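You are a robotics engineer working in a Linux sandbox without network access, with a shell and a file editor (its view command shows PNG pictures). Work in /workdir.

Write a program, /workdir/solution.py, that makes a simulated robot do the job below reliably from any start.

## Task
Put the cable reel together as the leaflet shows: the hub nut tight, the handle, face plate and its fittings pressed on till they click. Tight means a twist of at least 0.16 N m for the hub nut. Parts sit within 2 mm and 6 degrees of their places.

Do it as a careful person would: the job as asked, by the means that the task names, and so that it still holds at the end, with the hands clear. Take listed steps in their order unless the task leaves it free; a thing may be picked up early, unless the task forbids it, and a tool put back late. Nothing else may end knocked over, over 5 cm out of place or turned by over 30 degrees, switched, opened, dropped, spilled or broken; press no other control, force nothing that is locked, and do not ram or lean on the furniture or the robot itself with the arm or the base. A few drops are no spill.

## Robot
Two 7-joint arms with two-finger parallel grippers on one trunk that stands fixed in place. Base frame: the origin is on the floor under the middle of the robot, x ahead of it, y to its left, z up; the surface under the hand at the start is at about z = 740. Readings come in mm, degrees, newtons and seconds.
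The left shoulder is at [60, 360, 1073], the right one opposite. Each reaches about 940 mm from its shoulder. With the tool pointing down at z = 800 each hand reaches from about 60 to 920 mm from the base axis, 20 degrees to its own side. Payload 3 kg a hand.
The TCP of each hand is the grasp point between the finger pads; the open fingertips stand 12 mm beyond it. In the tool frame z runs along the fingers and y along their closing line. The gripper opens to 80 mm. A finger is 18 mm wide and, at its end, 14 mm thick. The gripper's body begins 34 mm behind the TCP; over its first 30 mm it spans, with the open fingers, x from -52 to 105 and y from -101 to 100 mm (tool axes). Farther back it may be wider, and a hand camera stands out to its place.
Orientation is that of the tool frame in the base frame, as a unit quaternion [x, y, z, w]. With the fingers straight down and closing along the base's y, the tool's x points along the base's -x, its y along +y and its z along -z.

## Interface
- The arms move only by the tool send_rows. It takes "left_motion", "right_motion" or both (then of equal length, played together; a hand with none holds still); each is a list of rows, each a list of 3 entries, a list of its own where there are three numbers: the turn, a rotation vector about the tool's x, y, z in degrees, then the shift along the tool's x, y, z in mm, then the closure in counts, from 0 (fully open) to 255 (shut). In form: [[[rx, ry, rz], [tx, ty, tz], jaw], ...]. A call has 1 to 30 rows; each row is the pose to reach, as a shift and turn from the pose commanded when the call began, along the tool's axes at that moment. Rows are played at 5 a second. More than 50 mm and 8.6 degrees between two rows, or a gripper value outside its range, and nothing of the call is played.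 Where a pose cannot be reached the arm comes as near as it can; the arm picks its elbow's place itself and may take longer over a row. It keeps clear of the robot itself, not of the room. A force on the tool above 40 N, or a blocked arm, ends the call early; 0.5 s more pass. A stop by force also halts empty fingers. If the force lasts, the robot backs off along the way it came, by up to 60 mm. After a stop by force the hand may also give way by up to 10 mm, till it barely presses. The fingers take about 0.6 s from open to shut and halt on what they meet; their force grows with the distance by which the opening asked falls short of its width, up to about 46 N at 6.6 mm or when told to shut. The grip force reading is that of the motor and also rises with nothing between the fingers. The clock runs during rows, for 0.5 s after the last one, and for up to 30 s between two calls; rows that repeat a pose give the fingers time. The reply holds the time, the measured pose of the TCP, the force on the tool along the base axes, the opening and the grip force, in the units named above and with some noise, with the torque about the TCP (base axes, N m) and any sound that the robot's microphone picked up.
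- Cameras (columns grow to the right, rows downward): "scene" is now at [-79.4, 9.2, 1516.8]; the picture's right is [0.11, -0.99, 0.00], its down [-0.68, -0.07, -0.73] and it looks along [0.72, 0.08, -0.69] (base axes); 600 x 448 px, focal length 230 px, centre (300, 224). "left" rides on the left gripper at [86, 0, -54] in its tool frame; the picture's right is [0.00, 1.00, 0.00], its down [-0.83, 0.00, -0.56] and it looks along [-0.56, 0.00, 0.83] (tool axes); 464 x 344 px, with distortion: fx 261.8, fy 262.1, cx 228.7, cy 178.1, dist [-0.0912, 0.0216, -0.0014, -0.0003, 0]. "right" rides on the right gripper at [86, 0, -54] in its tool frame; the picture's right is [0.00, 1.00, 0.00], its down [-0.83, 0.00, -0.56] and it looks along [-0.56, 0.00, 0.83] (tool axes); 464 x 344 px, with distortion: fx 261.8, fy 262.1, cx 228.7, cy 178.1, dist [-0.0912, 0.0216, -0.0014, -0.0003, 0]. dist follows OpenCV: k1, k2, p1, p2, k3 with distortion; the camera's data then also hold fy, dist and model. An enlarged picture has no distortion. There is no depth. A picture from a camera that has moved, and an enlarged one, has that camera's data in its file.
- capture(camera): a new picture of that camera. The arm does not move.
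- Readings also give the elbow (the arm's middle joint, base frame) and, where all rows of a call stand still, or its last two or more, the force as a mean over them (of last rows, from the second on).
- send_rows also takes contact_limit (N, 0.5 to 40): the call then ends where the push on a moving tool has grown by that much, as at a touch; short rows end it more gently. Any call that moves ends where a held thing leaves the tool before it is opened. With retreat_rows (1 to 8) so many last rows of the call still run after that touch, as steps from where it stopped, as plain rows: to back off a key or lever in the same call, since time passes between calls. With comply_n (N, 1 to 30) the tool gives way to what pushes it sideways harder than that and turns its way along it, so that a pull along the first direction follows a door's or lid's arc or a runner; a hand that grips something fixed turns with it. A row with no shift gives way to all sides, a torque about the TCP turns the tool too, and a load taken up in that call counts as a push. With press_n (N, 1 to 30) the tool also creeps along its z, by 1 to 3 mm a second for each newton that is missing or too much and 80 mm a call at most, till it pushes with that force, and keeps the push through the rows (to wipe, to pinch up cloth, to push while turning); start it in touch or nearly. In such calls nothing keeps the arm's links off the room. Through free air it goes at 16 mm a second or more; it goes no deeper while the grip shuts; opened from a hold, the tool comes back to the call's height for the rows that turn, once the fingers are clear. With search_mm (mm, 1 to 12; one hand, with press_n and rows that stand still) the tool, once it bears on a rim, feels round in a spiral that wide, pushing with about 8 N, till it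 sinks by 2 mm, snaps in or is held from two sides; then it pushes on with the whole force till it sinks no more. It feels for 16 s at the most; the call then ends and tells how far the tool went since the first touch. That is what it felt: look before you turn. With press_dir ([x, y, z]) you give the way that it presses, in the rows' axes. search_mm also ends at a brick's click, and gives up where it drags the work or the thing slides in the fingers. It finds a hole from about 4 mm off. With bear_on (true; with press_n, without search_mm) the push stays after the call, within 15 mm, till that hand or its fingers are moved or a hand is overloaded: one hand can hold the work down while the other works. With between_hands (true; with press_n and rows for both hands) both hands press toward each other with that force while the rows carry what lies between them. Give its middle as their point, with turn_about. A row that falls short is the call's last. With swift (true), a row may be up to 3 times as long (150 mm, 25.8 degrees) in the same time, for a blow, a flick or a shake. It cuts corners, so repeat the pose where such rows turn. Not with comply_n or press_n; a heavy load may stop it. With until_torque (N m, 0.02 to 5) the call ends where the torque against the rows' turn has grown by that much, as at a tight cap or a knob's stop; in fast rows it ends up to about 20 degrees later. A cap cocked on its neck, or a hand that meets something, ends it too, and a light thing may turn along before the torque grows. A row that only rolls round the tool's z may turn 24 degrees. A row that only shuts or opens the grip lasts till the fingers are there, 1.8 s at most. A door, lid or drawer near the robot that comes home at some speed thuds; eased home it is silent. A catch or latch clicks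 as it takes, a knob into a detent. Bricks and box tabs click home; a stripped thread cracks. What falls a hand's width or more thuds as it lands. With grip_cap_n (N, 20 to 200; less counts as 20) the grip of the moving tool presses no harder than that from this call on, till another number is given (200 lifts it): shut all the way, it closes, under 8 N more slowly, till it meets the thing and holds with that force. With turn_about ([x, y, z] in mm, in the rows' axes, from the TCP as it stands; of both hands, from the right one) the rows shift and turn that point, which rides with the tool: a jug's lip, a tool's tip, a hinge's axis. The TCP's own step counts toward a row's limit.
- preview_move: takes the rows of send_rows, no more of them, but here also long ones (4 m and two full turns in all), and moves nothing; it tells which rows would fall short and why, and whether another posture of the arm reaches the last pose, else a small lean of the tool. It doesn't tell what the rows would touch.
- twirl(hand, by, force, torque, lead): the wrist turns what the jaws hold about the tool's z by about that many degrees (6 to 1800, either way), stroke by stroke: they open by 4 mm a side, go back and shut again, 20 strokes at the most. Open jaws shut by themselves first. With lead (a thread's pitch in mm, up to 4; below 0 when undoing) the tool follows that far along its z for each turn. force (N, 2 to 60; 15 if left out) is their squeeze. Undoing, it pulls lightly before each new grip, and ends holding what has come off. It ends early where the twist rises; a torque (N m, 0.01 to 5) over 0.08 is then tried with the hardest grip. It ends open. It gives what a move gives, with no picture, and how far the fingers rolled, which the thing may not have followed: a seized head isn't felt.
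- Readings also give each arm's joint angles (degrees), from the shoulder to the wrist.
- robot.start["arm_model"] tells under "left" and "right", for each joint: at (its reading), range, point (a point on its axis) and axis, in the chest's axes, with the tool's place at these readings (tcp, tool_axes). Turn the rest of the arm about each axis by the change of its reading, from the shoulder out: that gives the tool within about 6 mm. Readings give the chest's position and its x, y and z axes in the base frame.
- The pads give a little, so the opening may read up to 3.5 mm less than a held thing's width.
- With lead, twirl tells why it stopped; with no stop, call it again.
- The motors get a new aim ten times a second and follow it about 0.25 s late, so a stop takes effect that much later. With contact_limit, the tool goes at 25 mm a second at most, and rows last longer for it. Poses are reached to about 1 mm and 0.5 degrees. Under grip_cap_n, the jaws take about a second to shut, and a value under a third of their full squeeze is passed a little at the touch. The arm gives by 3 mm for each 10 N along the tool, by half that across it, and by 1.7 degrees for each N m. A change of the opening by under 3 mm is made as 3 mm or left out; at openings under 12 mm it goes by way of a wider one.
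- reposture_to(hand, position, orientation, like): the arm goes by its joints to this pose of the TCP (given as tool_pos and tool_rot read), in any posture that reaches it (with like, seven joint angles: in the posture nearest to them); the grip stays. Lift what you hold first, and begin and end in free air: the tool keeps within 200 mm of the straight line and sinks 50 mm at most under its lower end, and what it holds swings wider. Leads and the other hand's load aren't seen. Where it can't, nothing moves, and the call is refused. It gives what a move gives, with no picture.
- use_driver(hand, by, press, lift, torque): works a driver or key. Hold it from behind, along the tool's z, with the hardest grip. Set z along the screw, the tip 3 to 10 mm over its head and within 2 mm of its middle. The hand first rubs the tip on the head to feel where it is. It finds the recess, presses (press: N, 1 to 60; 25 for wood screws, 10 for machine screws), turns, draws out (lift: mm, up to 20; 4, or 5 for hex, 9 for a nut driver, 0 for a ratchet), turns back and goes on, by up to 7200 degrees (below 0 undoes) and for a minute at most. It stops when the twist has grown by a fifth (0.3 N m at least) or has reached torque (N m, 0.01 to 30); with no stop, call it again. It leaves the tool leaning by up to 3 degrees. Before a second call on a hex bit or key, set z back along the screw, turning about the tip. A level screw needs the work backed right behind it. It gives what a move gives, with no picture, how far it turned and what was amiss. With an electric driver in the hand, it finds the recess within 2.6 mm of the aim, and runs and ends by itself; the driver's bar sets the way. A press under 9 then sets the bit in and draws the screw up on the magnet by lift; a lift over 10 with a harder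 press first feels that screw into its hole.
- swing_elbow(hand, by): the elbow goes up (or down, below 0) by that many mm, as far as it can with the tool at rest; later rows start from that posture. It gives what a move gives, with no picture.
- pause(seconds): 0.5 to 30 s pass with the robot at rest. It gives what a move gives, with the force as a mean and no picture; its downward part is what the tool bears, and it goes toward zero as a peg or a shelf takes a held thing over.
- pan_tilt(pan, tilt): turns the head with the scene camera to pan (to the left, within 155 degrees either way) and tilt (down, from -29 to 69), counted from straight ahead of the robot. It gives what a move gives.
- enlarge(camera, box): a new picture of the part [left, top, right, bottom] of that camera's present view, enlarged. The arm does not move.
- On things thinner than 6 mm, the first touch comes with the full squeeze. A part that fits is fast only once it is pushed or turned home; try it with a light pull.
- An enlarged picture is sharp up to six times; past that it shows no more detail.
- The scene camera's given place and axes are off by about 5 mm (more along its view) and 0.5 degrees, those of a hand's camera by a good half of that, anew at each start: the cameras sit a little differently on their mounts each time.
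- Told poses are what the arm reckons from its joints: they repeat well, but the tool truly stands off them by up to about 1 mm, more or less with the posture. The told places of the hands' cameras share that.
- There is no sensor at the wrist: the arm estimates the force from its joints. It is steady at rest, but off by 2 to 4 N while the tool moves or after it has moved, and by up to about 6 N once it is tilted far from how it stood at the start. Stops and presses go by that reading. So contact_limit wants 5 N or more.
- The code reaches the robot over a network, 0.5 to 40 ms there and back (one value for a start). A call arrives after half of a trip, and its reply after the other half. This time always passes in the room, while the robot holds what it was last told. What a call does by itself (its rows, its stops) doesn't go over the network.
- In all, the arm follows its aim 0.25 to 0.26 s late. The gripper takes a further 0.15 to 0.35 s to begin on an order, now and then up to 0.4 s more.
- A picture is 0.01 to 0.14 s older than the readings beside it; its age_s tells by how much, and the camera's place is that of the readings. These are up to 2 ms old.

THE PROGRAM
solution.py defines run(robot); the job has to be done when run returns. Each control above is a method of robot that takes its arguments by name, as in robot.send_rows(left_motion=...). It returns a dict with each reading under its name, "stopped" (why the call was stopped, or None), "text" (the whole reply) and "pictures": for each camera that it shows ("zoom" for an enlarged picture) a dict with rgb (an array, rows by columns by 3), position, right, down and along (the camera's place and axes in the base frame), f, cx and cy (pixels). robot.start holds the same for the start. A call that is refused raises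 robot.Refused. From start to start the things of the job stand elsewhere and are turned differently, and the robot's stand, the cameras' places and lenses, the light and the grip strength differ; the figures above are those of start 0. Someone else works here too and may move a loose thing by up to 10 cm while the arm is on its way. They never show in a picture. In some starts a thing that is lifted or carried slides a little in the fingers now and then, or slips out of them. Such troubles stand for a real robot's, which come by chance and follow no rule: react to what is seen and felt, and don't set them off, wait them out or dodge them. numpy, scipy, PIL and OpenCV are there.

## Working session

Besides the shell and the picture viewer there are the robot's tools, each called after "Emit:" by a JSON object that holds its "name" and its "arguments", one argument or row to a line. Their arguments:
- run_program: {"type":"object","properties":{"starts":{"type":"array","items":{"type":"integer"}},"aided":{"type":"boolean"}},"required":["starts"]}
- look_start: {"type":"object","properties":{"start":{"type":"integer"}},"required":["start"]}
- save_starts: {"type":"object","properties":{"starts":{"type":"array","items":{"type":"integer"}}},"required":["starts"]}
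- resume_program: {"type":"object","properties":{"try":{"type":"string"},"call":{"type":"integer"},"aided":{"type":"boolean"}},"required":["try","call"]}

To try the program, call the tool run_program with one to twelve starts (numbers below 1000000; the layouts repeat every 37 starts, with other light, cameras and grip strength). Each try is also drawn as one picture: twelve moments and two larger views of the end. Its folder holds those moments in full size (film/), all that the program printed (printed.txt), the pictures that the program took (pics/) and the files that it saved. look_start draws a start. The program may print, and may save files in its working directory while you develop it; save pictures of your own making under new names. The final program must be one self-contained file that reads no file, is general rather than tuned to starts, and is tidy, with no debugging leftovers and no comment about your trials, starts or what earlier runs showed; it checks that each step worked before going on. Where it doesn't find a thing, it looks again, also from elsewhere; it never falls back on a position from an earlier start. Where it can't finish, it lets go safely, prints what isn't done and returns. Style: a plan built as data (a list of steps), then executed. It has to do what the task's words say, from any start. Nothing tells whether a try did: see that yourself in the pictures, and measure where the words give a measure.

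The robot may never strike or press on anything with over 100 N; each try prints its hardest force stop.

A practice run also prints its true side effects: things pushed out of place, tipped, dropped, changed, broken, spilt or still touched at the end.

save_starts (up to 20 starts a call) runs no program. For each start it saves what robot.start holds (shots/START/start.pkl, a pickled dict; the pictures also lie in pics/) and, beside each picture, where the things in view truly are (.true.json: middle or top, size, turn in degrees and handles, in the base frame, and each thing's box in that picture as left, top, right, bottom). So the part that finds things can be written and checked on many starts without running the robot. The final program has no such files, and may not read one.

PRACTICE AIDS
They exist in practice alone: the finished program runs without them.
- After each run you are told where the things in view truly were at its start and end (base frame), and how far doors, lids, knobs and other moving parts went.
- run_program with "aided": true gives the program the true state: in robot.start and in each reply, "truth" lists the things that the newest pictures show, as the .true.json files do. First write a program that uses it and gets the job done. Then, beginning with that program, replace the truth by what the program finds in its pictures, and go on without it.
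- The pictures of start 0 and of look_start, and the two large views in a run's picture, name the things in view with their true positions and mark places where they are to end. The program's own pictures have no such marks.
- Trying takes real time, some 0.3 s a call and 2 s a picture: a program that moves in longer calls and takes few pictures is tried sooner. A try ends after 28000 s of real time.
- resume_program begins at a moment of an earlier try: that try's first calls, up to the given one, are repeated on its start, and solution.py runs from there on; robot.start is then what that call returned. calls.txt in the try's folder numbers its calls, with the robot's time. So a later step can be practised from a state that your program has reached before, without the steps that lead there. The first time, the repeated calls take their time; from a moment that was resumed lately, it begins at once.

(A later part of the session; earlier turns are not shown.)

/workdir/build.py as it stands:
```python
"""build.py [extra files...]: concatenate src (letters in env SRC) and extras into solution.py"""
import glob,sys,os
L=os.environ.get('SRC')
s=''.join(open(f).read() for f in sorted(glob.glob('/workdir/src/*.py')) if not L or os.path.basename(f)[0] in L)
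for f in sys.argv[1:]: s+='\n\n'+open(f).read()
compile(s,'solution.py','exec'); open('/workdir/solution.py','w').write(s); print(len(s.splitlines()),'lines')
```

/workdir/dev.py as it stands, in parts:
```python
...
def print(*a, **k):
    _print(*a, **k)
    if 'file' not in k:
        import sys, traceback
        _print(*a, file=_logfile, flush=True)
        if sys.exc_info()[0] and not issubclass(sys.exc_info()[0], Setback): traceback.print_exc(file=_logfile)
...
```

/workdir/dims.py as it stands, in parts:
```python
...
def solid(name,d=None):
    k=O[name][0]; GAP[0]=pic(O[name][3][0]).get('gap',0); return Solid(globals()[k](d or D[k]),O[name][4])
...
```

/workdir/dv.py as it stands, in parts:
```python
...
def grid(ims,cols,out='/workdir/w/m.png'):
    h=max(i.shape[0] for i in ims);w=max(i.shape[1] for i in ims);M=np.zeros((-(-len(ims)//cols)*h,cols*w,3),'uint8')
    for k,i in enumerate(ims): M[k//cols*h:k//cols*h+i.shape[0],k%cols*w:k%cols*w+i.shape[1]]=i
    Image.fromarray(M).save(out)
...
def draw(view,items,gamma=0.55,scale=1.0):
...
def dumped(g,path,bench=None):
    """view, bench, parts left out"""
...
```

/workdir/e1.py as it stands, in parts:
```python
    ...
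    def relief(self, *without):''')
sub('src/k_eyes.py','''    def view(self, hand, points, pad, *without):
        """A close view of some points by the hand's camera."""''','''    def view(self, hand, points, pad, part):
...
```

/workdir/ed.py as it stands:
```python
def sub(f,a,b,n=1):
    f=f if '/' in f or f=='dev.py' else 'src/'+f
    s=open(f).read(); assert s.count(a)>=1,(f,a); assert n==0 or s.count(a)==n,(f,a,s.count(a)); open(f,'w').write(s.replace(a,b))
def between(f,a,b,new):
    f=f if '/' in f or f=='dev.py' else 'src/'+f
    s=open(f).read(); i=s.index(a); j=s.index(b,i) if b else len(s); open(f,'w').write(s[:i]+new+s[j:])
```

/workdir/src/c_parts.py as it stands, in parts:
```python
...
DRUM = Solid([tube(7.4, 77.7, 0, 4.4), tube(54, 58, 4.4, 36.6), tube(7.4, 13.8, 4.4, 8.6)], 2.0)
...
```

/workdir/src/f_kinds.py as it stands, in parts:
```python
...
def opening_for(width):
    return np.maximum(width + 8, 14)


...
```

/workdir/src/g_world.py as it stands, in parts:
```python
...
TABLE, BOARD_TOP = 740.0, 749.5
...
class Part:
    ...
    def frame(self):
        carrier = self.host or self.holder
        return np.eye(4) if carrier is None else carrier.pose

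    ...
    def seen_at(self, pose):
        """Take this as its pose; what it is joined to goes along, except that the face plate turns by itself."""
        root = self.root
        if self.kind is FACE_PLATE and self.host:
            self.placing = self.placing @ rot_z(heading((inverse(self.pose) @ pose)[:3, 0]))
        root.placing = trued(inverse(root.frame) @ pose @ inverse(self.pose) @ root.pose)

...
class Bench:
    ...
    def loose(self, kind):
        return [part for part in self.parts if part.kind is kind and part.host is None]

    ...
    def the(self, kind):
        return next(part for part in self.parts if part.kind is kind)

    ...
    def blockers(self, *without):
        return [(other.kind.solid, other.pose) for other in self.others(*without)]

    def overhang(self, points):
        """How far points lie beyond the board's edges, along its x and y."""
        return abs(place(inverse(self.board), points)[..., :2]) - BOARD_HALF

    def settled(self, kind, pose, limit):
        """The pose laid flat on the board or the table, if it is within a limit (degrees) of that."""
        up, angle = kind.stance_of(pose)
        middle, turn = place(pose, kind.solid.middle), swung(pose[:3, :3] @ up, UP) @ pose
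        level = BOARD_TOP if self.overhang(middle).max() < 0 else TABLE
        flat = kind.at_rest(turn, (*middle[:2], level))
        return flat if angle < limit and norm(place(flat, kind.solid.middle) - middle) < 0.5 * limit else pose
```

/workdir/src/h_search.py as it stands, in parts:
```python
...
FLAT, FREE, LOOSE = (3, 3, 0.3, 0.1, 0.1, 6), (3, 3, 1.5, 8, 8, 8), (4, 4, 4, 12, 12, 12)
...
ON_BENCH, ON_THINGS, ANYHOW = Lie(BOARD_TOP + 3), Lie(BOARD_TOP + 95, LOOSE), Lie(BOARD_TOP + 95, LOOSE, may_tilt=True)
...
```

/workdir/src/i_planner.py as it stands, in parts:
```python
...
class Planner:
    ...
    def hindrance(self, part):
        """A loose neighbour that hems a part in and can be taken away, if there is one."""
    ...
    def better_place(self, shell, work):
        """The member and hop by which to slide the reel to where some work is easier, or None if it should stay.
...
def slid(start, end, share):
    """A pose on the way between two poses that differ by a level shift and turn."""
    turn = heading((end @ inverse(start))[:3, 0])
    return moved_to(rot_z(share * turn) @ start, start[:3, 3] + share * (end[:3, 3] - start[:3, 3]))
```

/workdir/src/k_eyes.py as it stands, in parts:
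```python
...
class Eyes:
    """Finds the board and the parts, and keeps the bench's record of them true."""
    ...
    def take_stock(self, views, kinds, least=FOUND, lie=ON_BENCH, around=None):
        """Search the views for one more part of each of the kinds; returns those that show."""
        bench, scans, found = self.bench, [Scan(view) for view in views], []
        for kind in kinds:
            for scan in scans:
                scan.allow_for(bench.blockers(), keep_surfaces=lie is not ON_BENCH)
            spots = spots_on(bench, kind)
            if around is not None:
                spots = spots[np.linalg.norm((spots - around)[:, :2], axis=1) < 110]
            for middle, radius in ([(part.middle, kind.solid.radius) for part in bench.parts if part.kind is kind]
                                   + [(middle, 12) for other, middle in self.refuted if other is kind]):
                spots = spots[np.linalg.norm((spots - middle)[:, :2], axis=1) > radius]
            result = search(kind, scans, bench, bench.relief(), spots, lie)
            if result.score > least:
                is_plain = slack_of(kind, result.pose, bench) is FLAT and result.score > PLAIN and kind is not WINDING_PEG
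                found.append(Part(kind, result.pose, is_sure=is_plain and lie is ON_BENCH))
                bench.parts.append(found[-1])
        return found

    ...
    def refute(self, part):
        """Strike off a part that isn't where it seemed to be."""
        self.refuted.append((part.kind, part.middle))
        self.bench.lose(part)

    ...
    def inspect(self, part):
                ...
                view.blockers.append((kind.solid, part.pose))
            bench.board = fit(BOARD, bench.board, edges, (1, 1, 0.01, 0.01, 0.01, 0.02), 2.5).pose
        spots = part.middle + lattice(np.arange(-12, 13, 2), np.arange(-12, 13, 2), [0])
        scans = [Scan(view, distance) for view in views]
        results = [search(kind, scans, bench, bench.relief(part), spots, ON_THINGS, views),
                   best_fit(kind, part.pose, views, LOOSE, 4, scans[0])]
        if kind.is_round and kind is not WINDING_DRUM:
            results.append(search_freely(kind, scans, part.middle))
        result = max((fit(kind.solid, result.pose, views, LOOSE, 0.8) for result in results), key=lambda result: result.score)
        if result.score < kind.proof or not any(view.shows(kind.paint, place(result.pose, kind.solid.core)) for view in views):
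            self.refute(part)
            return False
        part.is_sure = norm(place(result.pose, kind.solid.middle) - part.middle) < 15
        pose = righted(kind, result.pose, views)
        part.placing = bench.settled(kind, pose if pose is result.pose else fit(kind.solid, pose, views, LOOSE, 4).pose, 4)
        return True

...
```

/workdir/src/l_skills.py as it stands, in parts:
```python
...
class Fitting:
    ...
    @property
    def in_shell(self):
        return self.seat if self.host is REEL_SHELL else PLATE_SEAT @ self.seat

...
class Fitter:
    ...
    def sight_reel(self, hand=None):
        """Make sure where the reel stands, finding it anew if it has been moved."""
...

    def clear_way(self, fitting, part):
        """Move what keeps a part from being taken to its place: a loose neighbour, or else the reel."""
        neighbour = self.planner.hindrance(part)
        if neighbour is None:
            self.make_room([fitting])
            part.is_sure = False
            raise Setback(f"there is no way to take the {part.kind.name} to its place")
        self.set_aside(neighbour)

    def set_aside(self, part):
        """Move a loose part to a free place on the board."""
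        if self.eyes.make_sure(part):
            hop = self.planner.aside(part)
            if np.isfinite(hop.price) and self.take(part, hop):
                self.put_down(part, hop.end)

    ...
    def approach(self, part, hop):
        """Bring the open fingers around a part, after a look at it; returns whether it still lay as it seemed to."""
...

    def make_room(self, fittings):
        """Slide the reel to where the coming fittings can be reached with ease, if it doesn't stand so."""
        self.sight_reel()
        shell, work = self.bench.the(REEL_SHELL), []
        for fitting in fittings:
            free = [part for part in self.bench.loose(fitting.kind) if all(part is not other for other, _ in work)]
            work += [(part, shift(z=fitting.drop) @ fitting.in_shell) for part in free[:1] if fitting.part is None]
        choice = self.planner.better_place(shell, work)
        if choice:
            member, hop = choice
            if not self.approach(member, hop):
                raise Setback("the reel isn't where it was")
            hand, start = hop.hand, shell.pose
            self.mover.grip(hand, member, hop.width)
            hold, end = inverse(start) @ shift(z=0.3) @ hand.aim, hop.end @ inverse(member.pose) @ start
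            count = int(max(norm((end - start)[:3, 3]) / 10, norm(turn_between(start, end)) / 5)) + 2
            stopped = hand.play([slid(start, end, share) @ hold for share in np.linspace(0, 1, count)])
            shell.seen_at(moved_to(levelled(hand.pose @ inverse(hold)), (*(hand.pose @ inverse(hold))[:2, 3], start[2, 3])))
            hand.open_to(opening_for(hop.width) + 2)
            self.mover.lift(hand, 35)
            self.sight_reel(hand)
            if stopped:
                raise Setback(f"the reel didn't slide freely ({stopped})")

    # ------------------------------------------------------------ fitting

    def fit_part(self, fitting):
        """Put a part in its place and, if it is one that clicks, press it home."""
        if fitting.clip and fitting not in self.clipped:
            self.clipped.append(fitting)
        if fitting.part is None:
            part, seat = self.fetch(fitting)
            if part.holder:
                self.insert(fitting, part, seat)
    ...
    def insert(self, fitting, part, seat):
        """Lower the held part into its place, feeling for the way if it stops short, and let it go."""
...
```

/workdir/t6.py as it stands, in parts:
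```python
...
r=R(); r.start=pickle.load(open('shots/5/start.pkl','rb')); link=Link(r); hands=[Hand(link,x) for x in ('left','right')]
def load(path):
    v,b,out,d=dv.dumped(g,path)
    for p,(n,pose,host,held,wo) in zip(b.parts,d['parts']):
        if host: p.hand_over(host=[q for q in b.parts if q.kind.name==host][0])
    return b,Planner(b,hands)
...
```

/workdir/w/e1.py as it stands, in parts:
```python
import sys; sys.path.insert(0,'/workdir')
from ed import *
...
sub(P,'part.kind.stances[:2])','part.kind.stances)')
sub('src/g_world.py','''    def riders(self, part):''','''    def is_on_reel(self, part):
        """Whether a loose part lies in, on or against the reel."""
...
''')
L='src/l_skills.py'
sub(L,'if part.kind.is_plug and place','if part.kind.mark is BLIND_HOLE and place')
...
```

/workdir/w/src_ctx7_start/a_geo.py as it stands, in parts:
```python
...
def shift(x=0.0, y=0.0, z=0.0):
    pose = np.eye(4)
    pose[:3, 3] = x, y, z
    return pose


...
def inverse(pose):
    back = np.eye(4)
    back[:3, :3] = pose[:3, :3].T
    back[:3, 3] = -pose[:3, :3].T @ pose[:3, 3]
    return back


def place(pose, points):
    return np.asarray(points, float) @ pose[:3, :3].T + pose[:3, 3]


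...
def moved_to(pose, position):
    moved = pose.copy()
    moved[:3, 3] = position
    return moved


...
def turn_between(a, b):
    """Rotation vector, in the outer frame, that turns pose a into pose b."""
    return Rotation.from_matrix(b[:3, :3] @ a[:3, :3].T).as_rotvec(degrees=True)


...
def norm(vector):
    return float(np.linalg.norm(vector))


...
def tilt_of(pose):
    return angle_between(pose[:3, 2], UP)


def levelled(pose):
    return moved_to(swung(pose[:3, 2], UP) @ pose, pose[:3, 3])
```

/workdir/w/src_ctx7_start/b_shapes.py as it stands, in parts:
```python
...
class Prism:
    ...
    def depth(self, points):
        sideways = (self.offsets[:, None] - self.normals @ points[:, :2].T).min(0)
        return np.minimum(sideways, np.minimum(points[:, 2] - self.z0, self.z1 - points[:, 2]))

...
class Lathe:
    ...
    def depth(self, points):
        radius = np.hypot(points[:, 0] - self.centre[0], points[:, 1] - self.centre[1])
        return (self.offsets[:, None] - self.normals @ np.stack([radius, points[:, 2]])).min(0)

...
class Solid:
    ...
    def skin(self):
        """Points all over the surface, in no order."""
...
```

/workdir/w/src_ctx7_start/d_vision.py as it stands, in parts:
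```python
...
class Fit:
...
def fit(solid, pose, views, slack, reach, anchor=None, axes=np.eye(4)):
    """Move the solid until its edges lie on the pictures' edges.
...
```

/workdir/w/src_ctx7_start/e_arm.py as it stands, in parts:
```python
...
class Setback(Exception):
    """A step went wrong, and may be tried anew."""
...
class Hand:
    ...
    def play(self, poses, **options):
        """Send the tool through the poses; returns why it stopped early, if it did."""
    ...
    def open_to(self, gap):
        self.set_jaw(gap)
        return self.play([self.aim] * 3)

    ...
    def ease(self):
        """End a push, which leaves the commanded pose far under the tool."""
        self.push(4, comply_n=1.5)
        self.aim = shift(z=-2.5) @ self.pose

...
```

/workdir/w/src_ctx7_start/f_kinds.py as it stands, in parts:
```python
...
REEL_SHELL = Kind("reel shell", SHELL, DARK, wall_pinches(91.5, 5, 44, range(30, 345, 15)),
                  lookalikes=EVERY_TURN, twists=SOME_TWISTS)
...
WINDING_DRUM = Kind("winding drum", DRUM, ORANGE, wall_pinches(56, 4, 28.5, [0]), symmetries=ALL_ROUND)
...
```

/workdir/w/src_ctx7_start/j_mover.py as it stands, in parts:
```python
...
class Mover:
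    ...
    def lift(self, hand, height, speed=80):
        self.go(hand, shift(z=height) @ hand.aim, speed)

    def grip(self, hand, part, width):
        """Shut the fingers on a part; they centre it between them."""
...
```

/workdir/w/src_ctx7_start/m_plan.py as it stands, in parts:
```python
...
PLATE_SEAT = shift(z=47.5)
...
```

```bash
cd /workdir && cat > w/e2.py <<'EOF'
import sys; sys.path.insert(0,'/workdir')
from ed import *
sub('src/g_world.py','''    def settled(self, kind, pose, limit):''','''    def has_room_for(self, part, pose):
        """Whether a part can lie at a pose without being sunk in the bench or in another part."""
        points = place(pose, part.kind.solid.skin[:400])
        depths = [solid.depth(place(inverse(other), points)) for solid, other in self.blockers(part)]
        return np.max(depths + [np.where(self.overhang(points).max(1) < -5, BOARD_TOP, TABLE) - points[:, 2]]) < 4.5

    def settled(self, kind, pose, limit):''')
E='src/k_eyes.py'
sub(E,'''        result = max((fit(kind.solid, result.pose, views, LOOSE, 0.8) for result in results), key=lambda result: result.score)
''','''        results = [fit(kind.solid, result.pose, views, LOOSE, 0.8) for result in results]
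        result = max((result for result in results if bench.has_room_for(part, result.pose)),
                     key=lambda result: result.score, default=Fit(part.pose))
''')
sub(E,'axis=1) < 110]','axis=1) < 100 + kind.solid.radius]')
L='src/l_skills.py'
between(L,'    def clear_way(self','    def set_aside','''    def clear_way(self, fitting, part):
        """Move what keeps a part from being taken to its place: a loose neighbour, or else the reel."""
        neighbour = self.planner.hindrance(part)
        if neighbour:
            self.set_aside(neighbour)
        elif self.slide_reel([(part, fitting.let_go_in_shell)]):
            part.is_sure = False
        else:
            self.eyes.refute(part)
            raise Setback(f"there is no way to take the {part.kind.name} to its place")

''')
between(L,'    def make_room(self','    # ------------------------------------------------------------ fitting','''    def make_room(self, fittings):
        """See to it that the coming fittings can be reached with ease."""
        work = {}
        for fitting in fittings:
            free = [part for part in self.bench.loose(fitting.kind) if part not in work]
            work.update({part: fitting.let_go_in_shell for part in free[:1]})
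        self.slide_reel(list(work.items()))

    def slide_reel(self, work):
        """Slide the reel to where some work is easier; returns whether there was such a place."""
        self.sight_reel()
        shell = self.bench.the(REEL_SHELL)
        choice = self.planner.better_place(shell, work)
        if choice is None:
            return False
        member, hop = choice
        if not self.approach(member, hop):
            raise Setback("the reel isn't where it was")
        hand, start = hop.hand, shell.pose
        self.mover.grip(hand, member, hop.width)
        hold, end = inverse(start) @ shift(z=0.3) @ hand.aim, hop.end @ inverse(member.pose) @ start
        count = int(max(norm((end - start)[:3, 3]) / 10, norm(turn_between(start, end)) / 5)) + 2
        stopped = hand.play([slid(start, end, share) @ hold for share in np.linspace(0, 1, count)])
        reached = hand.pose @ inverse(hold)
        shell.seen_at(moved_to(levelled(reached), (*reached[:2, 3], start[2, 3])))
        hand.open_to(opening_for(hop.width) + 2)
        self.mover.lift(hand, 35)
        self.sight_reel(hand)
        if stopped:
            raise Setback(f"the reel didn't slide freely ({stopped})")
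        return True

''')
sub(L,'''    def in_shell(self):
        return self.seat if self.host is REEL_SHELL else PLATE_SEAT @ self.seat''','''    def let_go_in_shell(self):
        """The pose at which the part is let go, in the shell's frame."""
        return shift(z=self.drop) @ (self.seat if self.host is REEL_SHELL else PLATE_SEAT @ self.seat)''')
EOF
python w/e2.py; sed -n 125,140p src/b_shapes.py
cat > t9.py <<'EOF'
from t6 import *
ps=sorted(glob.glob('runs/029_start46/d01[78]*_pano.pkl')); print(ps)
vs=[dv.dumped(g,p)[0] for p in ps]; b,pl=load(ps[0]); e=Eyes(None,b,None)
for lie in (ON_THINGS,ANYHOW):
    t=time.time(); r=e.take_stock(vs,[WINDING_DRUM],0.05,lie,np.array([659,-30,785.])); print([(p.middle,tilt_of(p.pose)) for p in r],time.time()-t)
    if r: 
        print([fit(DRUM,r[0].pose,[v],LOOSE,1).score for v in vs]); ims=[dv.draw(v,[(DRUM,r[0].pose)]) for v in vs]; b.parts.remove(r[0])
dv.grid([cv2.resize(i,None,fx=.7,fy=.7) for i in ims],2)
EOF
python t9.py
```

```text
            depth = np.minimum(depth, -piece.depth(points)) if piece.cut else np.maximum(depth, piece.depth(points))
        return depth

    def skin(self):
        """Points all over the surface, in no order."""
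        step = 1.25 * self.step
        points = lattice(*(np.arange(a - 0.3 * step, b + step, step) for a, b in zip(self.low, self.high)))
        points = points[abs(self.depth(points)) < 0.55 * step]
        outward = unit(np.stack([self.depth(points - d) - self.depth(points + d) for d in 0.05 * np.eye(3)], 1))
        points = points + self.depth(points)[:, None] * outward
        real = (self.depth(points - 0.2 * outward) > 0.1) & (self.depth(points + 0.2 * outward) < -0.1)
        return np.random.default_rng(0).permutation(np.vstack([points[real], self.creases[:, :3]]))

    def core(self):
['runs/029_start46/d0174_pano.pkl', 'runs/029_start46/d0182_pano.pkl']
[(array([676.2,  76.7, 819.7]), 1.8250582045535535)] 0.6132097244262695
[0.11231505839870784, 0.1380621522099084]
[(array([683.3,  98.1, 804.2]), 28.843711172203932)] 8.845192670822144
[0.6365673804316919, 0.6996601434433815]
```

View /workdir/w/m.png

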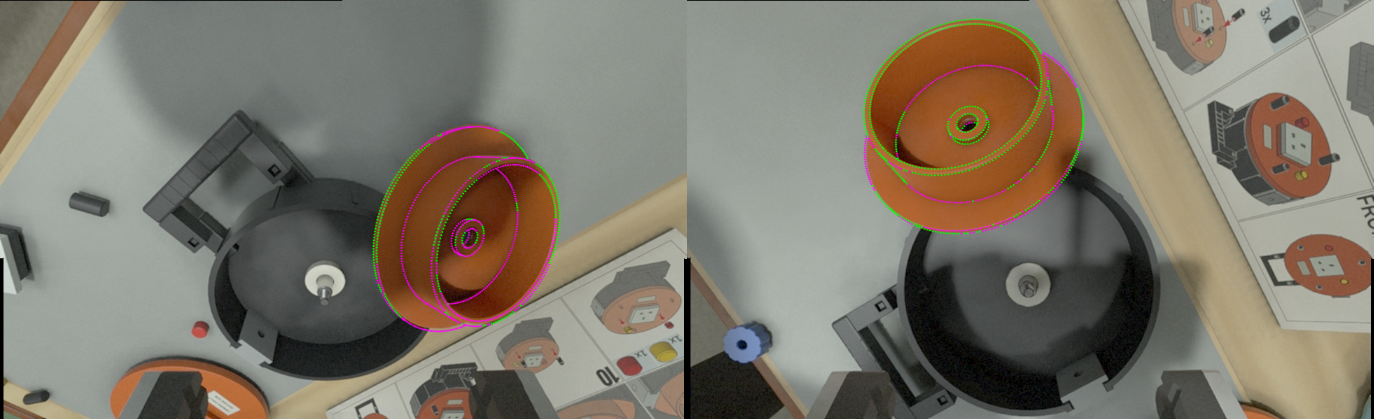

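```bash
cd /workdir && python build.py dev.py && python -c "import ast;ast.parse(open('solution.py').read())"
```

```text
2503 lines
```

Emit:
{"name": "run_program", "arguments": {
  "starts": [39,75,77,78,79,80,81,82,83,85,87,88]
}}

```text
start 39: the program ran to its end; ended at 1232 s after 717 calls; force stops 9, the hardest at 57 N; side effects: none; picture: runs/030_start39/film.png
truly, at the start (base frame, mm): reel shell middle [801.0, 120.0, 775.0], turned -90.0 degrees; lead guide middle [609.0, 254.0, 770.0], turned 21.0 degrees; nylon washer middle [567.0, 417.0, 752.0], turned 177.0 degrees; nylon washer middle [615.0, 200.0, 753.0], turned -90.0 degrees; winding drum middle [884.0, 397.0, 768.0], turned 106.0 degrees; carrying handle middle [625.0, 498.0, 758.0], turned -5.0 degrees; hub nut middle [614.0, 22.0, 756.0], turned -111.0 degrees; face plate middle [836.0, -99.0, 762.0], turned 87.0 degrees; socket module middle [592.0, 128.0, 761.0], turned -62.0 degrees; reset cap middle [686.0, -72.0, 754.0], turned -141.0 degrees; pilot lens middle [661.0, -262.0, 754.0], turned 42.0 degrees; winding peg middle [616.0, -68.0, 756.0], turned -71.0 degrees; winding peg middle [692.0, -146.0, 756.0], turned 1.0 degrees; winding peg middle [591.0, -230.0, 756.0], turned 6.0 degrees; lifeboat middle [725.0, -430.0, 746.0], turned -90.0 degrees; grey work board middle [750.0, 120.0, 744.0], turned -90.0 degrees
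truly, at the end (base frame, mm): reel shell middle [734.0, 109.0, 775.0], turned -177.0 degrees; lead guide middle [645.0, 94.0, 779.0], turned 3.0 degrees; nylon washer middle [735.0, 99.0, 779.0], turned 166.0 degrees; nylon washer middle [734.0, 99.0, 762.0], turned 180.0 degrees; winding drum middle [735.0, 99.0, 785.0], turned -30.0 degrees; carrying handle middle [729.0, 222.0, 775.0], turned -177.0 degrees; hub nut middle [735.0, 99.0, 791.0], turned -150.0 degrees; face plate middle [735.0, 99.0, 810.0], turned -175.0 degrees; socket module middle [735.0, 99.0, 818.0], turned -175.0 degrees; reset cap middle [786.0, 81.0, 820.0], turned 169.0 degrees; pilot lens middle [686.0, 73.0, 820.0], turned 59.0 degrees; winding peg middle [795.0, 140.0, 827.0], turned -120.0 degrees; winding peg middle [669.0, 130.0, 827.0], turned 79.0 degrees; winding peg middle [740.0, 26.0, 827.0], turned -146.0 degrees; lifeboat middle [725.0, -500.0, 746.0], turned -90.0 degrees; lifeboat middle [725.0, -430.0, 746.0], turned -90.0 degrees
fit the reset cap: the face plate is out of reach for pressing
The cable reel is put together.

start 75: the program ran to its end; ended at 1185 s after 686 calls; force stops 0; side effects: none; picture: runs/030_start75/film.png
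truly, at the start (base frame, mm): reel shell middle [686.0, 153.0, 775.0], turned -164.0 degrees; lead guide middle [485.0, 285.0, 770.0], turned -90.0 degrees; nylon washer middle [426.0, 228.0, 753.0], turned 28.0 degrees; nylon washer middle [433.0, 89.0, 753.0], turned 39.0 degrees; winding drum middle [697.0, 397.0, 768.0], turned 3.0 degrees; carrying handle middle [444.0, 438.0, 758.0], turned -107.0 degrees; hub nut middle [413.0, -8.0, 753.0], turned -24.0 degrees; face plate middle [660.0, -180.0, 762.0], turned -90.0 degrees; socket module middle [489.0, -96.0, 761.0], turned 44.0 degrees; reset cap middle [541.0, -185.0, 754.0], turned -63.0 degrees; pilot lens middle [470.0, -246.0, 754.0], turned 167.0 degrees; winding peg middle [411.0, -101.0, 747.0], turned 168.0 degrees; winding peg middle [592.0, -299.0, 756.0], turned 30.0 degrees; winding peg middle [487.0, -305.0, 756.0], turned 163.0 degrees; grey work board middle [600.0, 70.0, 744.0], turned -90.0 degrees; lifeboat middle [575.0, -480.0, 746.0], turned -90.0 degrees
truly, at the end (base frame, mm): reel shell middle [642.0, 115.0, 775.0], turned 180.0 degrees; lead guide middle [552.0, 106.0, 779.0], turned 180.0 degrees; nylon washer middle [642.0, 106.0, 779.0], turned 17.0 degrees; nylon washer middle [642.0, 106.0, 762.0], turned 41.0 degrees; winding drum middle [641.0, 106.0, 785.0], turned -31.0 degrees; carrying handle middle [642.0, 228.0, 775.0], turned 180.0 degrees; face plate middle [641.0, 106.0, 810.0], turned -179.0 degrees; socket module middle [641.0, 106.0, 818.0], turned -179.0 degrees; reset cap middle [692.0, 84.0, 820.0], turned 87.0 degrees; pilot lens middle [592.0, 83.0, 820.0], turned 162.0 degrees; winding peg middle [577.0, 141.0, 827.0], turned 120.0 degrees;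 winding peg middle [642.0, 33.0, 827.0], turned 120.0 degrees; lifeboat middle [575.0, -480.0, 746.0], turned -90.0 degrees; lifeboat middle [575.0, -550.0, 746.0], turned -90.0 degrees; radar mast middle [575.0, -620.0, 758.0], turned -90.0 degrees; cabin block middle [675.0, -485.0, 747.0], turned -90.0 degrees
The cable reel is put together.

start 77: the program ran to its end; ended at 1058 s after 620 calls; force stops 0; side effects: none; picture: runs/030_start77/film.png
truly, at the start (base frame, mm): reel shell middle [664.0, 79.0, 775.0], turned -73.0 degrees; lead guide middle [485.0, 285.0, 770.0], turned -90.0 degrees; nylon washer middle [445.0, 216.0, 753.0], turned -5.0 degrees; nylon washer middle [417.0, 109.0, 752.0], turned 95.0 degrees; winding drum middle [679.0, 371.0, 768.0], turned 18.0 degrees; carrying handle middle [513.0, 457.0, 758.0], turned 101.0 degrees; hub nut middle [461.0, 38.0, 756.0], turned 95.0 degrees; face plate middle [660.0, -180.0, 762.0], turned -90.0 degrees; socket module middle [445.0, -32.0, 761.0], turned -63.0 degrees; reset cap middle [510.0, -77.0, 754.0], turned 147.0 degrees; pilot lens middle [577.0, -317.0, 754.0], turned 80.0 degrees; winding peg middle [438.0, -175.0, 756.0], turned 164.0 degrees; winding peg middle [516.0, -284.0, 756.0], turned 165.0 degrees; winding peg middle [460.0, -284.0, 761.0], turned -90.0 degrees; grey work board middle [600.0, 70.0, 744.0], turned -90.0 degrees; cabin block middle [675.0, -485.0, 747.0], turned -90.0 degrees
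truly, at the end (base frame, mm): reel shell middle [667.0, 80.0, 775.0], turned -75.0 degrees; lead guide middle [699.0, -4.0, 779.0], turned 105.0 degrees; nylon washer middle [676.0, 83.0, 762.0], turned -16.0 degrees; nylon washer middle [676.0, 83.0, 779.0], turned -52.0 degrees; winding drum middle [676.0, 83.0, 785.0], turned -9.0 degrees; carrying handle middle [557.0, 51.0, 775.0], turned -75.0 degrees; hub nut middle [676.0, 83.0, 791.0], turned 92.0 degrees; face plate middle [676.0, 83.0, 810.0], turned -73.0 degrees; socket module middle [676.0, 83.0, 818.0], turned -73.0 degrees; reset cap middle [682.0, 137.0, 820.0], turned 122.0 degrees; pilot lens middle [711.0, 42.0, 820.0], turned -143.0 degrees; winding peg middle [659.0, 12.0, 827.0], turned -101.0 degrees; winding peg middle [745.0, 105.0, 827.0], turned -57.0 degrees; lifeboat middle [575.0, -480.0, 746.0], turned -90.0 degrees; lifeboat middle [575.0, -550.0, 746.0], turned -90.0 degrees; radar mast middle [575.0, -620.0, 758.0], turned -90.0 degrees
The cable reel is put together.

start 78: the program ran to its end; ended at 1109 s after 634 calls; force stops 0; side effects: none; picture: runs/030_start78/film.png
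truly, at the start (base frame, mm): reel shell middle [792.0, 104.0, 775.0], turned 5.0 degrees; lead guide middle [528.0, 335.0, 770.0], turned 173.0 degrees; nylon washer middle [524.0, 228.0, 753.0], turned 47.0 degrees; nylon washer middle [591.0, 155.0, 753.0], turned -42.0 degrees; winding drum middle [765.0, 402.0, 768.0], turned -47.0 degrees; carrying handle middle [579.0, 435.0, 758.0], turned -60.0 degrees; hub nut middle [537.0, -6.0, 756.0], turned 36.0 degrees; face plate middle [778.0, -182.0, 762.0], turned 4.0 degrees; socket module middle [578.0, -82.0, 761.0], turned 25.0 degrees; reset cap middle [615.0, -180.0, 754.0], turned -90.0 degrees; pilot lens middle [641.0, -244.0, 754.0], turned 100.0 degrees; winding peg middle [525.0, -283.0, 756.0], turned -98.0 degrees; winding peg middle [567.0, -197.0, 756.0], turned 5.0 degrees; winding peg middle [572.0, -364.0, 747.0], turned 81.0 degrees; grey work board middle [700.0, 70.0, 744.0], turned -90.0 degrees
truly, at the end (base frame, mm): reel shell middle [679.0, 13.0, 775.0], turned -119.0 degrees; lead guide middle [643.0, -69.0, 779.0], turned -119.0 degrees; nylon washer middle [687.0, 9.0, 779.0], turned 83.0 degrees; nylon washer middle [687.0, 9.0, 762.0], turned -14.0 degrees; winding drum middle [687.0, 8.0, 785.0], turned -91.0 degrees; carrying handle middle [580.0, 69.0, 775.0], turned -119.0 degrees; hub nut middle [687.0, 9.0, 791.0], turned -38.0 degrees; face plate middle [687.0, 8.0, 810.0], turned -120.0 degrees; socket module middle [687.0, 8.0, 818.0], turned -120.0 degrees; pilot lens middle [681.0, -46.0, 820.0], turned 153.0 degrees; winding peg middle [686.0, 81.0, 827.0], turned 119.0 degrees; winding peg middle [750.0, -27.0, 827.0], turned -86.0 degrees; winding peg middle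 [624.0, -29.0, 827.0], turned -168.0 degrees; lifeboat middle [675.0, -480.0, 746.0], turned -90.0 degrees; lifeboat middle [675.0, -550.0, 746.0], turned -90.0 degrees; radar mast middle [675.0, -620.0, 758.0], turned -90.0 degrees
The cable reel is put together.

start 79: the program ran to its end; ended at 1184 s after 690 calls; force stops 0; side effects: none; picture: runs/030_start79/film.png
truly, at the start (base frame, mm): reel shell middle [717.0, 230.0, 775.0], turned 95.0 degrees; lead guide middle [506.0, 397.0, 770.0], turned 103.0 degrees; nylon washer middle [523.0, 259.0, 753.0], turned -134.0 degrees; nylon washer middle [533.0, 132.0, 753.0], turned 66.0 degrees; winding drum middle [772.0, 456.0, 768.0], turned -55.0 degrees; carrying handle middle [538.0, 491.0, 758.0], turned 4.0 degrees; hub nut middle [463.0, 113.0, 753.0], turned 113.0 degrees; face plate middle [710.0, -80.0, 762.0], turned -90.0 degrees; socket module middle [534.0, -12.0, 761.0], turned -42.0 degrees; reset cap middle [787.0, 51.0, 754.0], turned -140.0 degrees; pilot lens middle [670.0, -200.0, 754.0], turned 36.0 degrees; winding peg middle [527.0, 65.0, 756.0], turned 11.0 degrees; winding peg middle [592.0, -217.0, 756.0], turned 4.0 degrees; winding peg middle [500.0, -217.0, 756.0], turned -30.0 degrees; lifeboat middle [625.0, -380.0, 746.0], turned -90.0 degrees; grey work board middle [650.0, 170.0, 744.0], turned -90.0 degrees
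truly, at the end (base frame, mm): reel shell middle [651.0, 171.0, 775.0], turned 137.0 degrees; lead guide middle [579.0, 225.0, 779.0], turned 137.0 degrees; nylon washer middle [644.0, 164.0, 762.0], turned -154.0 degrees; nylon washer middle [644.0, 164.0, 779.0], turned 57.0 degrees; winding drum middle [644.0, 164.0, 785.0], turned -79.0 degrees; carrying handle middle [728.0, 254.0, 775.0], turned 137.0 degrees; hub nut middle [644.0, 164.0, 791.0], turned -18.0 degrees; face plate middle [644.0, 164.0, 810.0], turned 137.0 degrees; socket module middle [644.0, 164.0, 818.0], turned 137.0 degrees; reset cap middle [665.0, 114.0, 820.0], turned 148.0 degrees; pilot lens middle [592.0, 182.0, 820.0], turned -11.0 degrees; winding peg middle [623.0, 234.0, 827.0], turned -174.0 degrees; winding peg middle [594.0, 111.0, 827.0], turned -54.0 degrees; radar mast middle [625.0, -520.0, 758.0], turned -90.0 degrees; lifeboat middle [625.0, -450.0, 746.0], turned -90.0 degrees; lifeboat middle [625.0, -380.0, 746.0], turned -90.0 degrees
The cable reel is put together.

start 80: the program ran to its end; ended at 1174 s after 669 calls; force stops 0; side effects: none; picture: runs/030_start80/film.png
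truly, at the start (base frame, mm): reel shell middle [709.0, 123.0, 775.0], turned -150.0 degrees; lead guide middle [474.0, 234.0, 770.0], turned -165.0 degrees; nylon washer middle [479.0, 359.0, 753.0], turned 8.0 degrees; nylon washer middle [467.0, 112.0, 752.0], turned 144.0 degrees; winding drum middle [729.0, 400.0, 768.0], turned -27.0 degrees; carrying handle middle [549.0, 454.0, 758.0], turned 127.0 degrees; hub nut middle [463.0, -157.0, 753.0], turned -176.0 degrees; face plate middle [710.0, -180.0, 762.0], turned -90.0 degrees; socket module middle [485.0, -92.0, 761.0], turned -172.0 degrees; reset cap middle [621.0, -61.0, 754.0], turned 135.0 degrees; pilot lens middle [549.0, -204.0, 754.0], turned -136.0 degrees; winding peg middle [455.0, 53.0, 747.0], turned -172.0 degrees; winding peg middle [639.0, -320.0, 756.0], turned 107.0 degrees; winding peg middle [517.0, -275.0, 756.0], turned 126.0 degrees; grey work board middle [650.0, 70.0, 744.0], turned -90.0 degrees; lifeboat middle [625.0, -480.0, 746.0], turned -90.0 degrees
truly, at the end (base frame, mm): reel shell middle [705.0, 123.0, 775.0], turned -154.0 degrees; lead guide middle [629.0, 75.0, 779.0], turned -154.0 degrees; nylon washer middle [709.0, 115.0, 762.0], turned -4.0 degrees; nylon washer middle [709.0, 115.0, 779.0], turned 98.0 degrees; winding drum middle [709.0, 115.0, 785.0], turned -55.0 degrees; carrying handle middle [655.0, 225.0, 775.0], turned -154.0 degrees; face plate middle [709.0, 115.0, 810.0], turned -154.0 degrees; socket module middle [709.0, 115.0, 818.0], turned -154.0 degrees; reset cap middle [763.0, 117.0, 820.0], turned -155.0 degrees; pilot lens middle [673.0, 73.0, 820.0], turned -60.0 degrees; winding peg middle [636.0, 120.0, 827.0], turned -142.0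 degrees; winding peg middle [749.0, 175.0, 827.0], turned -25.0 degrees; winding peg middle [741.0, 49.0, 827.0], turned -122.0 degrees; lifeboat middle [625.0, -480.0, 746.0], turned -90.0 degrees; lifeboat middle [625.0, -550.0, 746.0], turned -90.0 degrees; radar mast middle [625.0, -620.0, 758.0], turned -90.0 degrees
The cable reel is put together.

start 81: the program ran to its end; ended at 3507 s after 2415 calls; force stops 0; side effects: none; picture: runs/030_start81/film.png
truly, at the start (base frame, mm): reel shell middle [795.0, 87.0, 775.0], turned 97.0 degrees; lead guide middle [587.0, 296.0, 770.0], turned 77.0 degrees; nylon washer middle [524.0, 358.0, 753.0], turned 160.0 degrees; nylon washer middle [576.0, 143.0, 753.0], turned -146.0 degrees; winding drum middle [830.0, 323.0, 768.0], turned -26.0 degrees; carrying handle middle [622.0, 423.0, 758.0], turned 124.0 degrees; hub nut middle [530.0, 52.0, 756.0], turned -154.0 degrees; face plate middle [760.0, -180.0, 762.0], turned -90.0 degrees; socket module middle [582.0, -76.0, 761.0], turned 167.0 degrees; reset cap middle [615.0, -180.0, 754.0], turned -90.0 degrees; pilot lens middle [637.0, -216.0, 754.0], turned 8.0 degrees; winding peg middle [513.0, -195.0, 747.0], turned 180.0 degrees; winding peg middle [585.0, -234.0, 756.0], turned -29.0 degrees; winding peg middle [588.0, -306.0, 756.0], turned -10.0 degrees; grey work board middle [700.0, 70.0, 744.0], turned -90.0 degrees; lifeboat middle [675.0, -480.0, 746.0], turned -90.0 degrees
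truly, at the end (base frame, mm): reel shell middle [612.0, 206.0, 775.0], turned -167.0 degrees; lead guide middle [527.0, 176.0, 779.0], turned -167.0 degrees; nylon washer middle [614.0, 197.0, 779.0], turned 114.0 degrees; nylon washer middle [614.0, 196.0, 762.0], turned -110.0 degrees; winding drum middle [613.0, 197.0, 785.0], turned -26.0 degrees; carrying handle middle [585.0, 317.0, 775.0], turned -167.0 degrees; hub nut middle [614.0, 197.0, 791.0], turned -103.0 degrees; face plate middle [613.0, 197.0, 810.0], turned -164.0 degrees; socket module middle [613.0, 197.0, 818.0], turned -164.0 degrees; reset cap middle [668.0, 190.0, 820.0], turned 144.0 degrees; pilot lens middle [572.0, 162.0, 820.0], turned 23.0 degrees; winding peg middle [607.0, -9.0, 756.0], turned -120.0 degrees; winding peg middle [634.0, 127.0, 827.0], turned -53.0 degrees; winding peg middle [664.0, 250.0, 827.0], turned -30.0 degrees; lifeboat middle [675.0, -480.0, 746.0], turned -90.0 degrees; lifeboat middle [675.0, -550.0, 746.0], turned -90.0 degrees
fit the winding peg: the winding peg slipped out of the fingers
fit the winding peg: the winding peg can't be got into a good hold
fit the winding peg: the winding peg can't be got into a good hold
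fit the winding peg: the winding peg can't be got into a good hold
fit the winding peg: the winding peg can't be got into a good hold
fit the winding peg: the winding peg can't be got into a good hold
fit the winding peg: the winding peg can't be got into a good hold
fit the winding peg: the winding peg can't be got into a good hold
fit the winding peg: the winding peg can't be got into a good hold
Not done: fit the winding peg; turn the face plate's label toward the handle; make sure that all clips hold

start 82: the program ran to its end; ended at 1137 s after 670 calls; force stops 0; side effects: none; picture: runs/030_start82/film.png
truly, at the start (base frame, mm): reel shell middle [698.0, 64.0, 775.0], turned -2.0 degrees; lead guide middle [456.0, 218.0, 770.0], turned -66.0 degrees; nylon washer middle [431.0, 145.0, 753.0], turned 76.0 degrees; nylon washer middle [473.0, 89.0, 753.0], turned -91.0 degrees; winding drum middle [747.0, 298.0, 768.0], turned -171.0 degrees; carrying handle middle [477.0, 336.0, 758.0], turned -57.0 degrees; hub nut middle [437.0, 6.0, 756.0], turned 24.0 degrees; face plate middle [661.0, -244.0, 762.0], turned -91.0 degrees; socket module middle [458.0, -125.0, 761.0], turned 50.0 degrees; reset cap middle [504.0, -234.0, 754.0], turned 99.0 degrees; pilot lens middle [576.0, -360.0, 754.0], turned 81.0 degrees; winding peg middle [423.0, -380.0, 756.0], turned 138.0 degrees; winding peg middle [513.0, -342.0, 756.0], turned -171.0 degrees; winding peg middle [458.0, -373.0, 756.0], turned 88.0 degrees; lifeboat middle [575.0, -530.0, 746.0], turned -90.0 degrees; cabin block middle [675.0, -535.0, 747.0], turned -90.0 degrees
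truly, at the end (base frame, mm): reel shell middle [650.0, 52.0, 775.0], turned -60.0 degrees; lead guide middle [702.0, -22.0, 779.0], turned 120.0 degrees; nylon washer middle [659.0, 57.0, 762.0], turned -92.0 degrees; winding drum middle [658.0, 57.0, 785.0], turned 159.0 degrees; carrying handle middle [551.0, -4.0, 775.0], turned -60.0 degrees; face plate middle [658.0, 57.0, 810.0], turned -60.0 degrees; socket module middle [658.0, 57.0, 818.0], turned -61.0 degrees; reset cap middle [653.0, 111.0, 820.0], turned 29.0 degrees; pilot lens middle [702.0, 24.0, 820.0], turned -163.0 degrees; winding peg middle [658.0, -16.0, 827.0], turned -90.0 degrees; winding peg middle [722.0, 93.0, 827.0], turned 177.0 degrees; lifeboat middle [575.0, -530.0, 746.0], turned -90.0 degrees; lifeboat middle [575.0, -600.0, 746.0], turned -90.0 degrees; radar mast middle [575.0, -670.0, 758.0], turned -90.0 degrees; cabin block middle [675.0, -535.0, 747.0], turned -90.0 degrees
The cable reel is put together.

start 83: the program ran to its end; ended at 1139 s after 662 calls; force stops 0; side effects: none; picture: runs/030_start83/film.png
truly, at the start (base frame, mm): reel shell middle [651.0, -30.0, 775.0], turned -90.0 degrees; lead guide middle [472.0, 112.0, 770.0], turned 40.0 degrees; nylon washer middle [422.0, 274.0, 753.0], turned 127.0 degrees; nylon washer middle [429.0, -51.0, 753.0], turned 64.0 degrees; winding drum middle [708.0, 221.0, 768.0], turned 19.0 degrees; carrying handle middle [529.0, 340.0, 758.0], turned -77.0 degrees; hub nut middle [426.0, 46.0, 756.0], turned 84.0 degrees; face plate middle [709.0, -294.0, 762.0], turned 173.0 degrees; socket module middle [446.0, -239.0, 761.0], turned 125.0 degrees; reset cap middle [693.0, -164.0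, 754.0], turned -80.0 degrees; pilot lens middle [528.0, -429.0, 754.0], turned -35.0 degrees; winding peg middle [408.0, -177.0, 747.0], turned -179.0 degrees; winding peg middle [569.0, -418.0, 756.0], turned 20.0 degrees; winding peg middle [465.0, -456.0, 747.0], turned 135.0 degrees; grey work board middle [600.0, -30.0, 744.0], turned -90.0 degrees
truly, at the end (base frame, mm): reel shell middle [651.0, -27.0, 775.0], turned -92.0 degrees; lead guide middle [657.0, -118.0, 779.0], turned -92.0 degrees; nylon washer middle [660.0, -28.0, 779.0], turned 101.0 degrees; nylon washer middle [660.0, -28.0, 762.0], turned 72.0 degrees; winding drum middle [660.0, -28.0, 785.0], turned -7.0 degrees; carrying handle middle [538.0, -23.0, 775.0], turned -92.0 degrees; hub nut middle [661.0, -28.0, 791.0], turned 55.0 degrees; face plate middle [660.0, -28.0, 810.0], turned -93.0 degrees; socket module middle [660.0, -28.0, 818.0], turned -93.0 degrees; reset cap middle [684.0, 21.0, 820.0], turned 53.0 degrees; pilot lens middle [679.0, -79.0, 820.0], turned 40.0 degrees; winding peg middle [627.0, 37.0, 827.0], turned 104.0 degrees; winding peg middle [733.0, -31.0, 827.0], turned -77.0 degrees; winding peg middle [620.0, -89.0, 827.0], turned -137.0 degrees; lifeboat middle [575.0, -580.0, 746.0], turned -90.0 degrees; lifeboat middle [575.0, -650.0, 746.0], turned -90.0 degrees
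The cable reel is put together.

start 85: the program ran to its end; ended at 1080 s after 616 calls; force stops 0; side effects: none; picture: runs/030_start85/film.png
truly, at the start (base frame, mm): reel shell middle [616.0, 32.0, 775.0], turned -81.0 degrees; lead guide middle [416.0, 223.0, 770.0], turned 126.0 degrees; nylon washer middle [407.0, 165.0, 753.0], turned 158.0 degrees; nylon washer middle [415.0, 100.0, 753.0], turned -90.0 degrees; winding drum middle [660.0, 262.0, 768.0], turned 66.0 degrees; carrying handle middle [444.0, 363.0, 758.0], turned 28.0 degrees; hub nut middle [364.0, -6.0, 753.0], turned 78.0 degrees; face plate middle [653.0, -207.0, 762.0], turned -87.0 degrees; socket module middle [430.0, -34.0, 761.0], turned -90.0 degrees; reset cap middle [516.0, -130.0, 754.0], turned 53.0 degrees; pilot lens middle [527.0, -251.0, 754.0], turned -156.0 degrees; winding peg middle [354.0, 78.0, 747.0], turned 166.0 degrees; winding peg middle [597.0, -356.0, 756.0], turned -9.0 degrees; winding peg middle [407.0, -391.0, 747.0], turned -6.0 degrees; grey work board middle [550.0, 20.0, 744.0], turned -90.0 degrees; reel leaflet middle [916.0, 68.0, 873.0], turned -92.0 degrees
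truly, at the end (base frame, mm): reel shell middle [630.0, 35.0, 775.0], turned -87.0 degrees; lead guide middle [644.0, -54.0, 779.0], turned 93.0 degrees; winding drum middle [639.0, 35.0, 785.0], turned 44.0 degrees; carrying handle middle [517.0, 30.0, 775.0], turned -87.0 degrees; face plate middle [639.0, 35.0, 810.0], turned -87.0 degrees; socket module middle [639.0, 35.0, 818.0], turned -87.0 degrees; reset cap middle [659.0, 86.0, 820.0], turned -14.0 degrees; pilot lens middle [664.0, -14.0, 820.0], turned -71.0 degrees; winding peg middle [712.0, 39.0, 827.0], turned -161.0 degrees; winding peg middle [600.0, 97.0, 827.0], turned -27.0 degrees; winding peg middle [606.0, -30.0, 827.0], turned 49.0 degrees; lifeboat middle [525.0, -530.0, 746.0], turned -90.0 degrees; lifeboat middle [525.0, -600.0, 746.0], turned -90.0 degrees; radar mast middle [525.0, -670.0, 758.0], turned -90.0 degrees; cabin block middle [625.0, -535.0, 747.0], turned -90.0 degrees; long deckhouse middle [720.0, -550.0, 748.0], turned -90.0 degrees
The cable reel is put together.

start 87: the program ran to its end; ended at 1155 s after 668 calls; force stops 0; side effects: none; picture: runs/030_start87/film.png
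truly, at the start (base frame, mm): reel shell middle [751.0, 118.0, 775.0], turned -126.0 degrees; lead guide middle [504.0, 222.0, 770.0], turned 0.0 degrees; nylon washer middle [474.0, 325.0, 753.0], turned -127.0 degrees; nylon washer middle [513.0, -28.0, 753.0], turned -109.0 degrees; winding drum middle [743.0, 452.0, 768.0], turned 139.0 degrees; carrying handle middle [562.0, 476.0, 758.0], turned -77.0 degrees; hub nut middle [463.0, 46.0, 753.0], turned 90.0 degrees; face plate middle [710.0, -130.0, 762.0], turned -90.0 degrees; socket module middle [541.0, 65.0, 761.0], turned -117.0 degrees; reset cap middle [584.0, -38.0, 754.0], turned -39.0 degrees; lifeboat middle [625.0, -430.0, 746.0], turned -90.0 degrees; grey work board middle [650.0, 120.0, 744.0], turned -90.0 degrees; cabin block middle [725.0, -435.0, 747.0], turned -90.0 degrees; lifeboat middle [625.0, -500.0, 746.0], turned -90.0 degrees; long deckhouse middle [820.0, -450.0, 748.0], turned -90.0 degrees; teal shorts middle [997.0, -184.0, 773.0], its own corners (two of the hem, then the upper outer ends) [[948.0, -173.0, 741.0], [954.0, -291.0, 741.0], [1063.0, -305.0, 744.0], [1088.0, -155.0, 743.0]], the middle of its top edge [1017.0, -260.0, 741.0], 18% lying open
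truly, at the end (base frame, mm): reel shell middle [675.0, 100.0, 775.0], turned -126.0 degrees; lead guide middle [630.0, 22.0, 779.0], turned 54.0 degrees; nylon washer middle [683.0, 94.0, 779.0], turned -146.0 degrees; nylon washer middle [682.0, 94.0, 762.0], turned -83.0 degrees; winding drum middle [682.0, 94.0, 785.0], turned 104.0 degrees; carrying handle middle [583.0, 166.0, 775.0], turned -126.0 degrees; hub nut middle [683.0, 94.0, 791.0], turned -42.0 degrees; face plate middle [682.0, 94.0, 810.0], turned -127.0 degrees; socket module middle [682.0, 94.0, 818.0], turned -127.0 degrees; reset cap middle [730.0, 121.0, 820.0], turned -17.0 degrees; pilot lens middle [670.0, 41.0, 820.0], turned -22.0 degrees; winding peg middle [741.0, 51.0, 827.0], turned 62.0 degrees; winding peg middle [691.0, 167.0, 827.0], turned -67.0 degrees; lifeboat middle [625.0, -500.0, 746.0], turned -90.0 degrees; lifeboat middle [625.0, -430.0, 746.0], turned -90.0 degrees; radar mast middle [625.0, -570.0, 758.0], turned -90.0 degrees
The cable reel is put together.

start 88: the program ran to its end; ended at 1181 s after 676 calls; force stops 1, the hardest at 40 N; side effects: none; picture: runs/030_start88/film.png
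truly, at the start (base frame, mm): reel shell middle [750.0, 170.0, 775.0], turned -90.0 degrees; lead guide middle [522.0, 507.0, 770.0], turned 6.0 degrees; nylon washer middle [563.0, 341.0, 753.0], turned 32.0 degrees; nylon washer middle [565.0, 250.0, 753.0], turned -90.0 degrees; winding drum middle [836.0, 470.0, 768.0], turned 113.0 degrees; carrying handle middle [577.0, 436.0, 758.0], turned 93.0 degrees; hub nut middle [535.0, 115.0, 756.0], turned -152.0 degrees; face plate middle [760.0, -80.0, 762.0], turned -90.0 degrees; socket module middle [559.0, 4.0, 761.0], turned -148.0 degrees; reset cap middle [636.0, -50.0, 754.0], turned 90.0 degrees; pilot lens middle [556.0, -120.0, 754.0], turned -20.0 degrees; winding peg middle [550.0, -72.0, 756.0], turned -125.0 degrees; winding peg middle [610.0, -254.0, 747.0], turned -34.0 degrees; winding peg middle [575.0, -252.0, 747.0], turned -133.0 degrees; grey work board middle [700.0, 170.0, 744.0], turned -90.0 degrees; lifeboat middle [675.0, -380.0, 746.0], turned -90.0 degrees
truly, at the end (base frame, mm): reel shell middle [646.0, 150.0, 775.0], turned -79.0 degrees; lead guide middle [672.0, 64.0, 779.0], turned 101.0 degrees; nylon washer middle [656.0, 152.0, 779.0], turned -43.0 degrees; nylon washer middle [656.0, 153.0, 762.0], turned -21.0 degrees; winding drum middle [655.0, 152.0, 785.0], turned 54.0 degrees; carrying handle middle [535.0, 129.0, 775.0], turned -79.0 degrees; hub nut middle [656.0, 152.0, 791.0], turned -63.0 degrees; face plate middle [655.0, 152.0, 810.0], turned -79.0 degrees; socket module middle [655.0, 152.0, 818.0], turned -79.0 degrees; reset cap middle [667.0, 206.0, 820.0], turned 46.0 degrees; pilot lens middle [687.0, 108.0, 820.0], turned -44.0 degrees; winding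 peg middle [727.0, 167.0, 827.0], turned 87.0 degrees; winding peg middle [632.0, 83.0, 827.0], turned -68.0 degrees; radar mast middle [675.0, -520.0, 758.0], turned -90.0 degrees; lifeboat middle [675.0, -450.0, 746.0], turned -90.0 degrees; lifeboat middle [675.0, -380.0, 746.0], turned -90.0 degrees
fit the nylon washer: the fingers shut at 0.0 mm on the nylon washer, not at 36.0 mm
The cable reel is put together.
```

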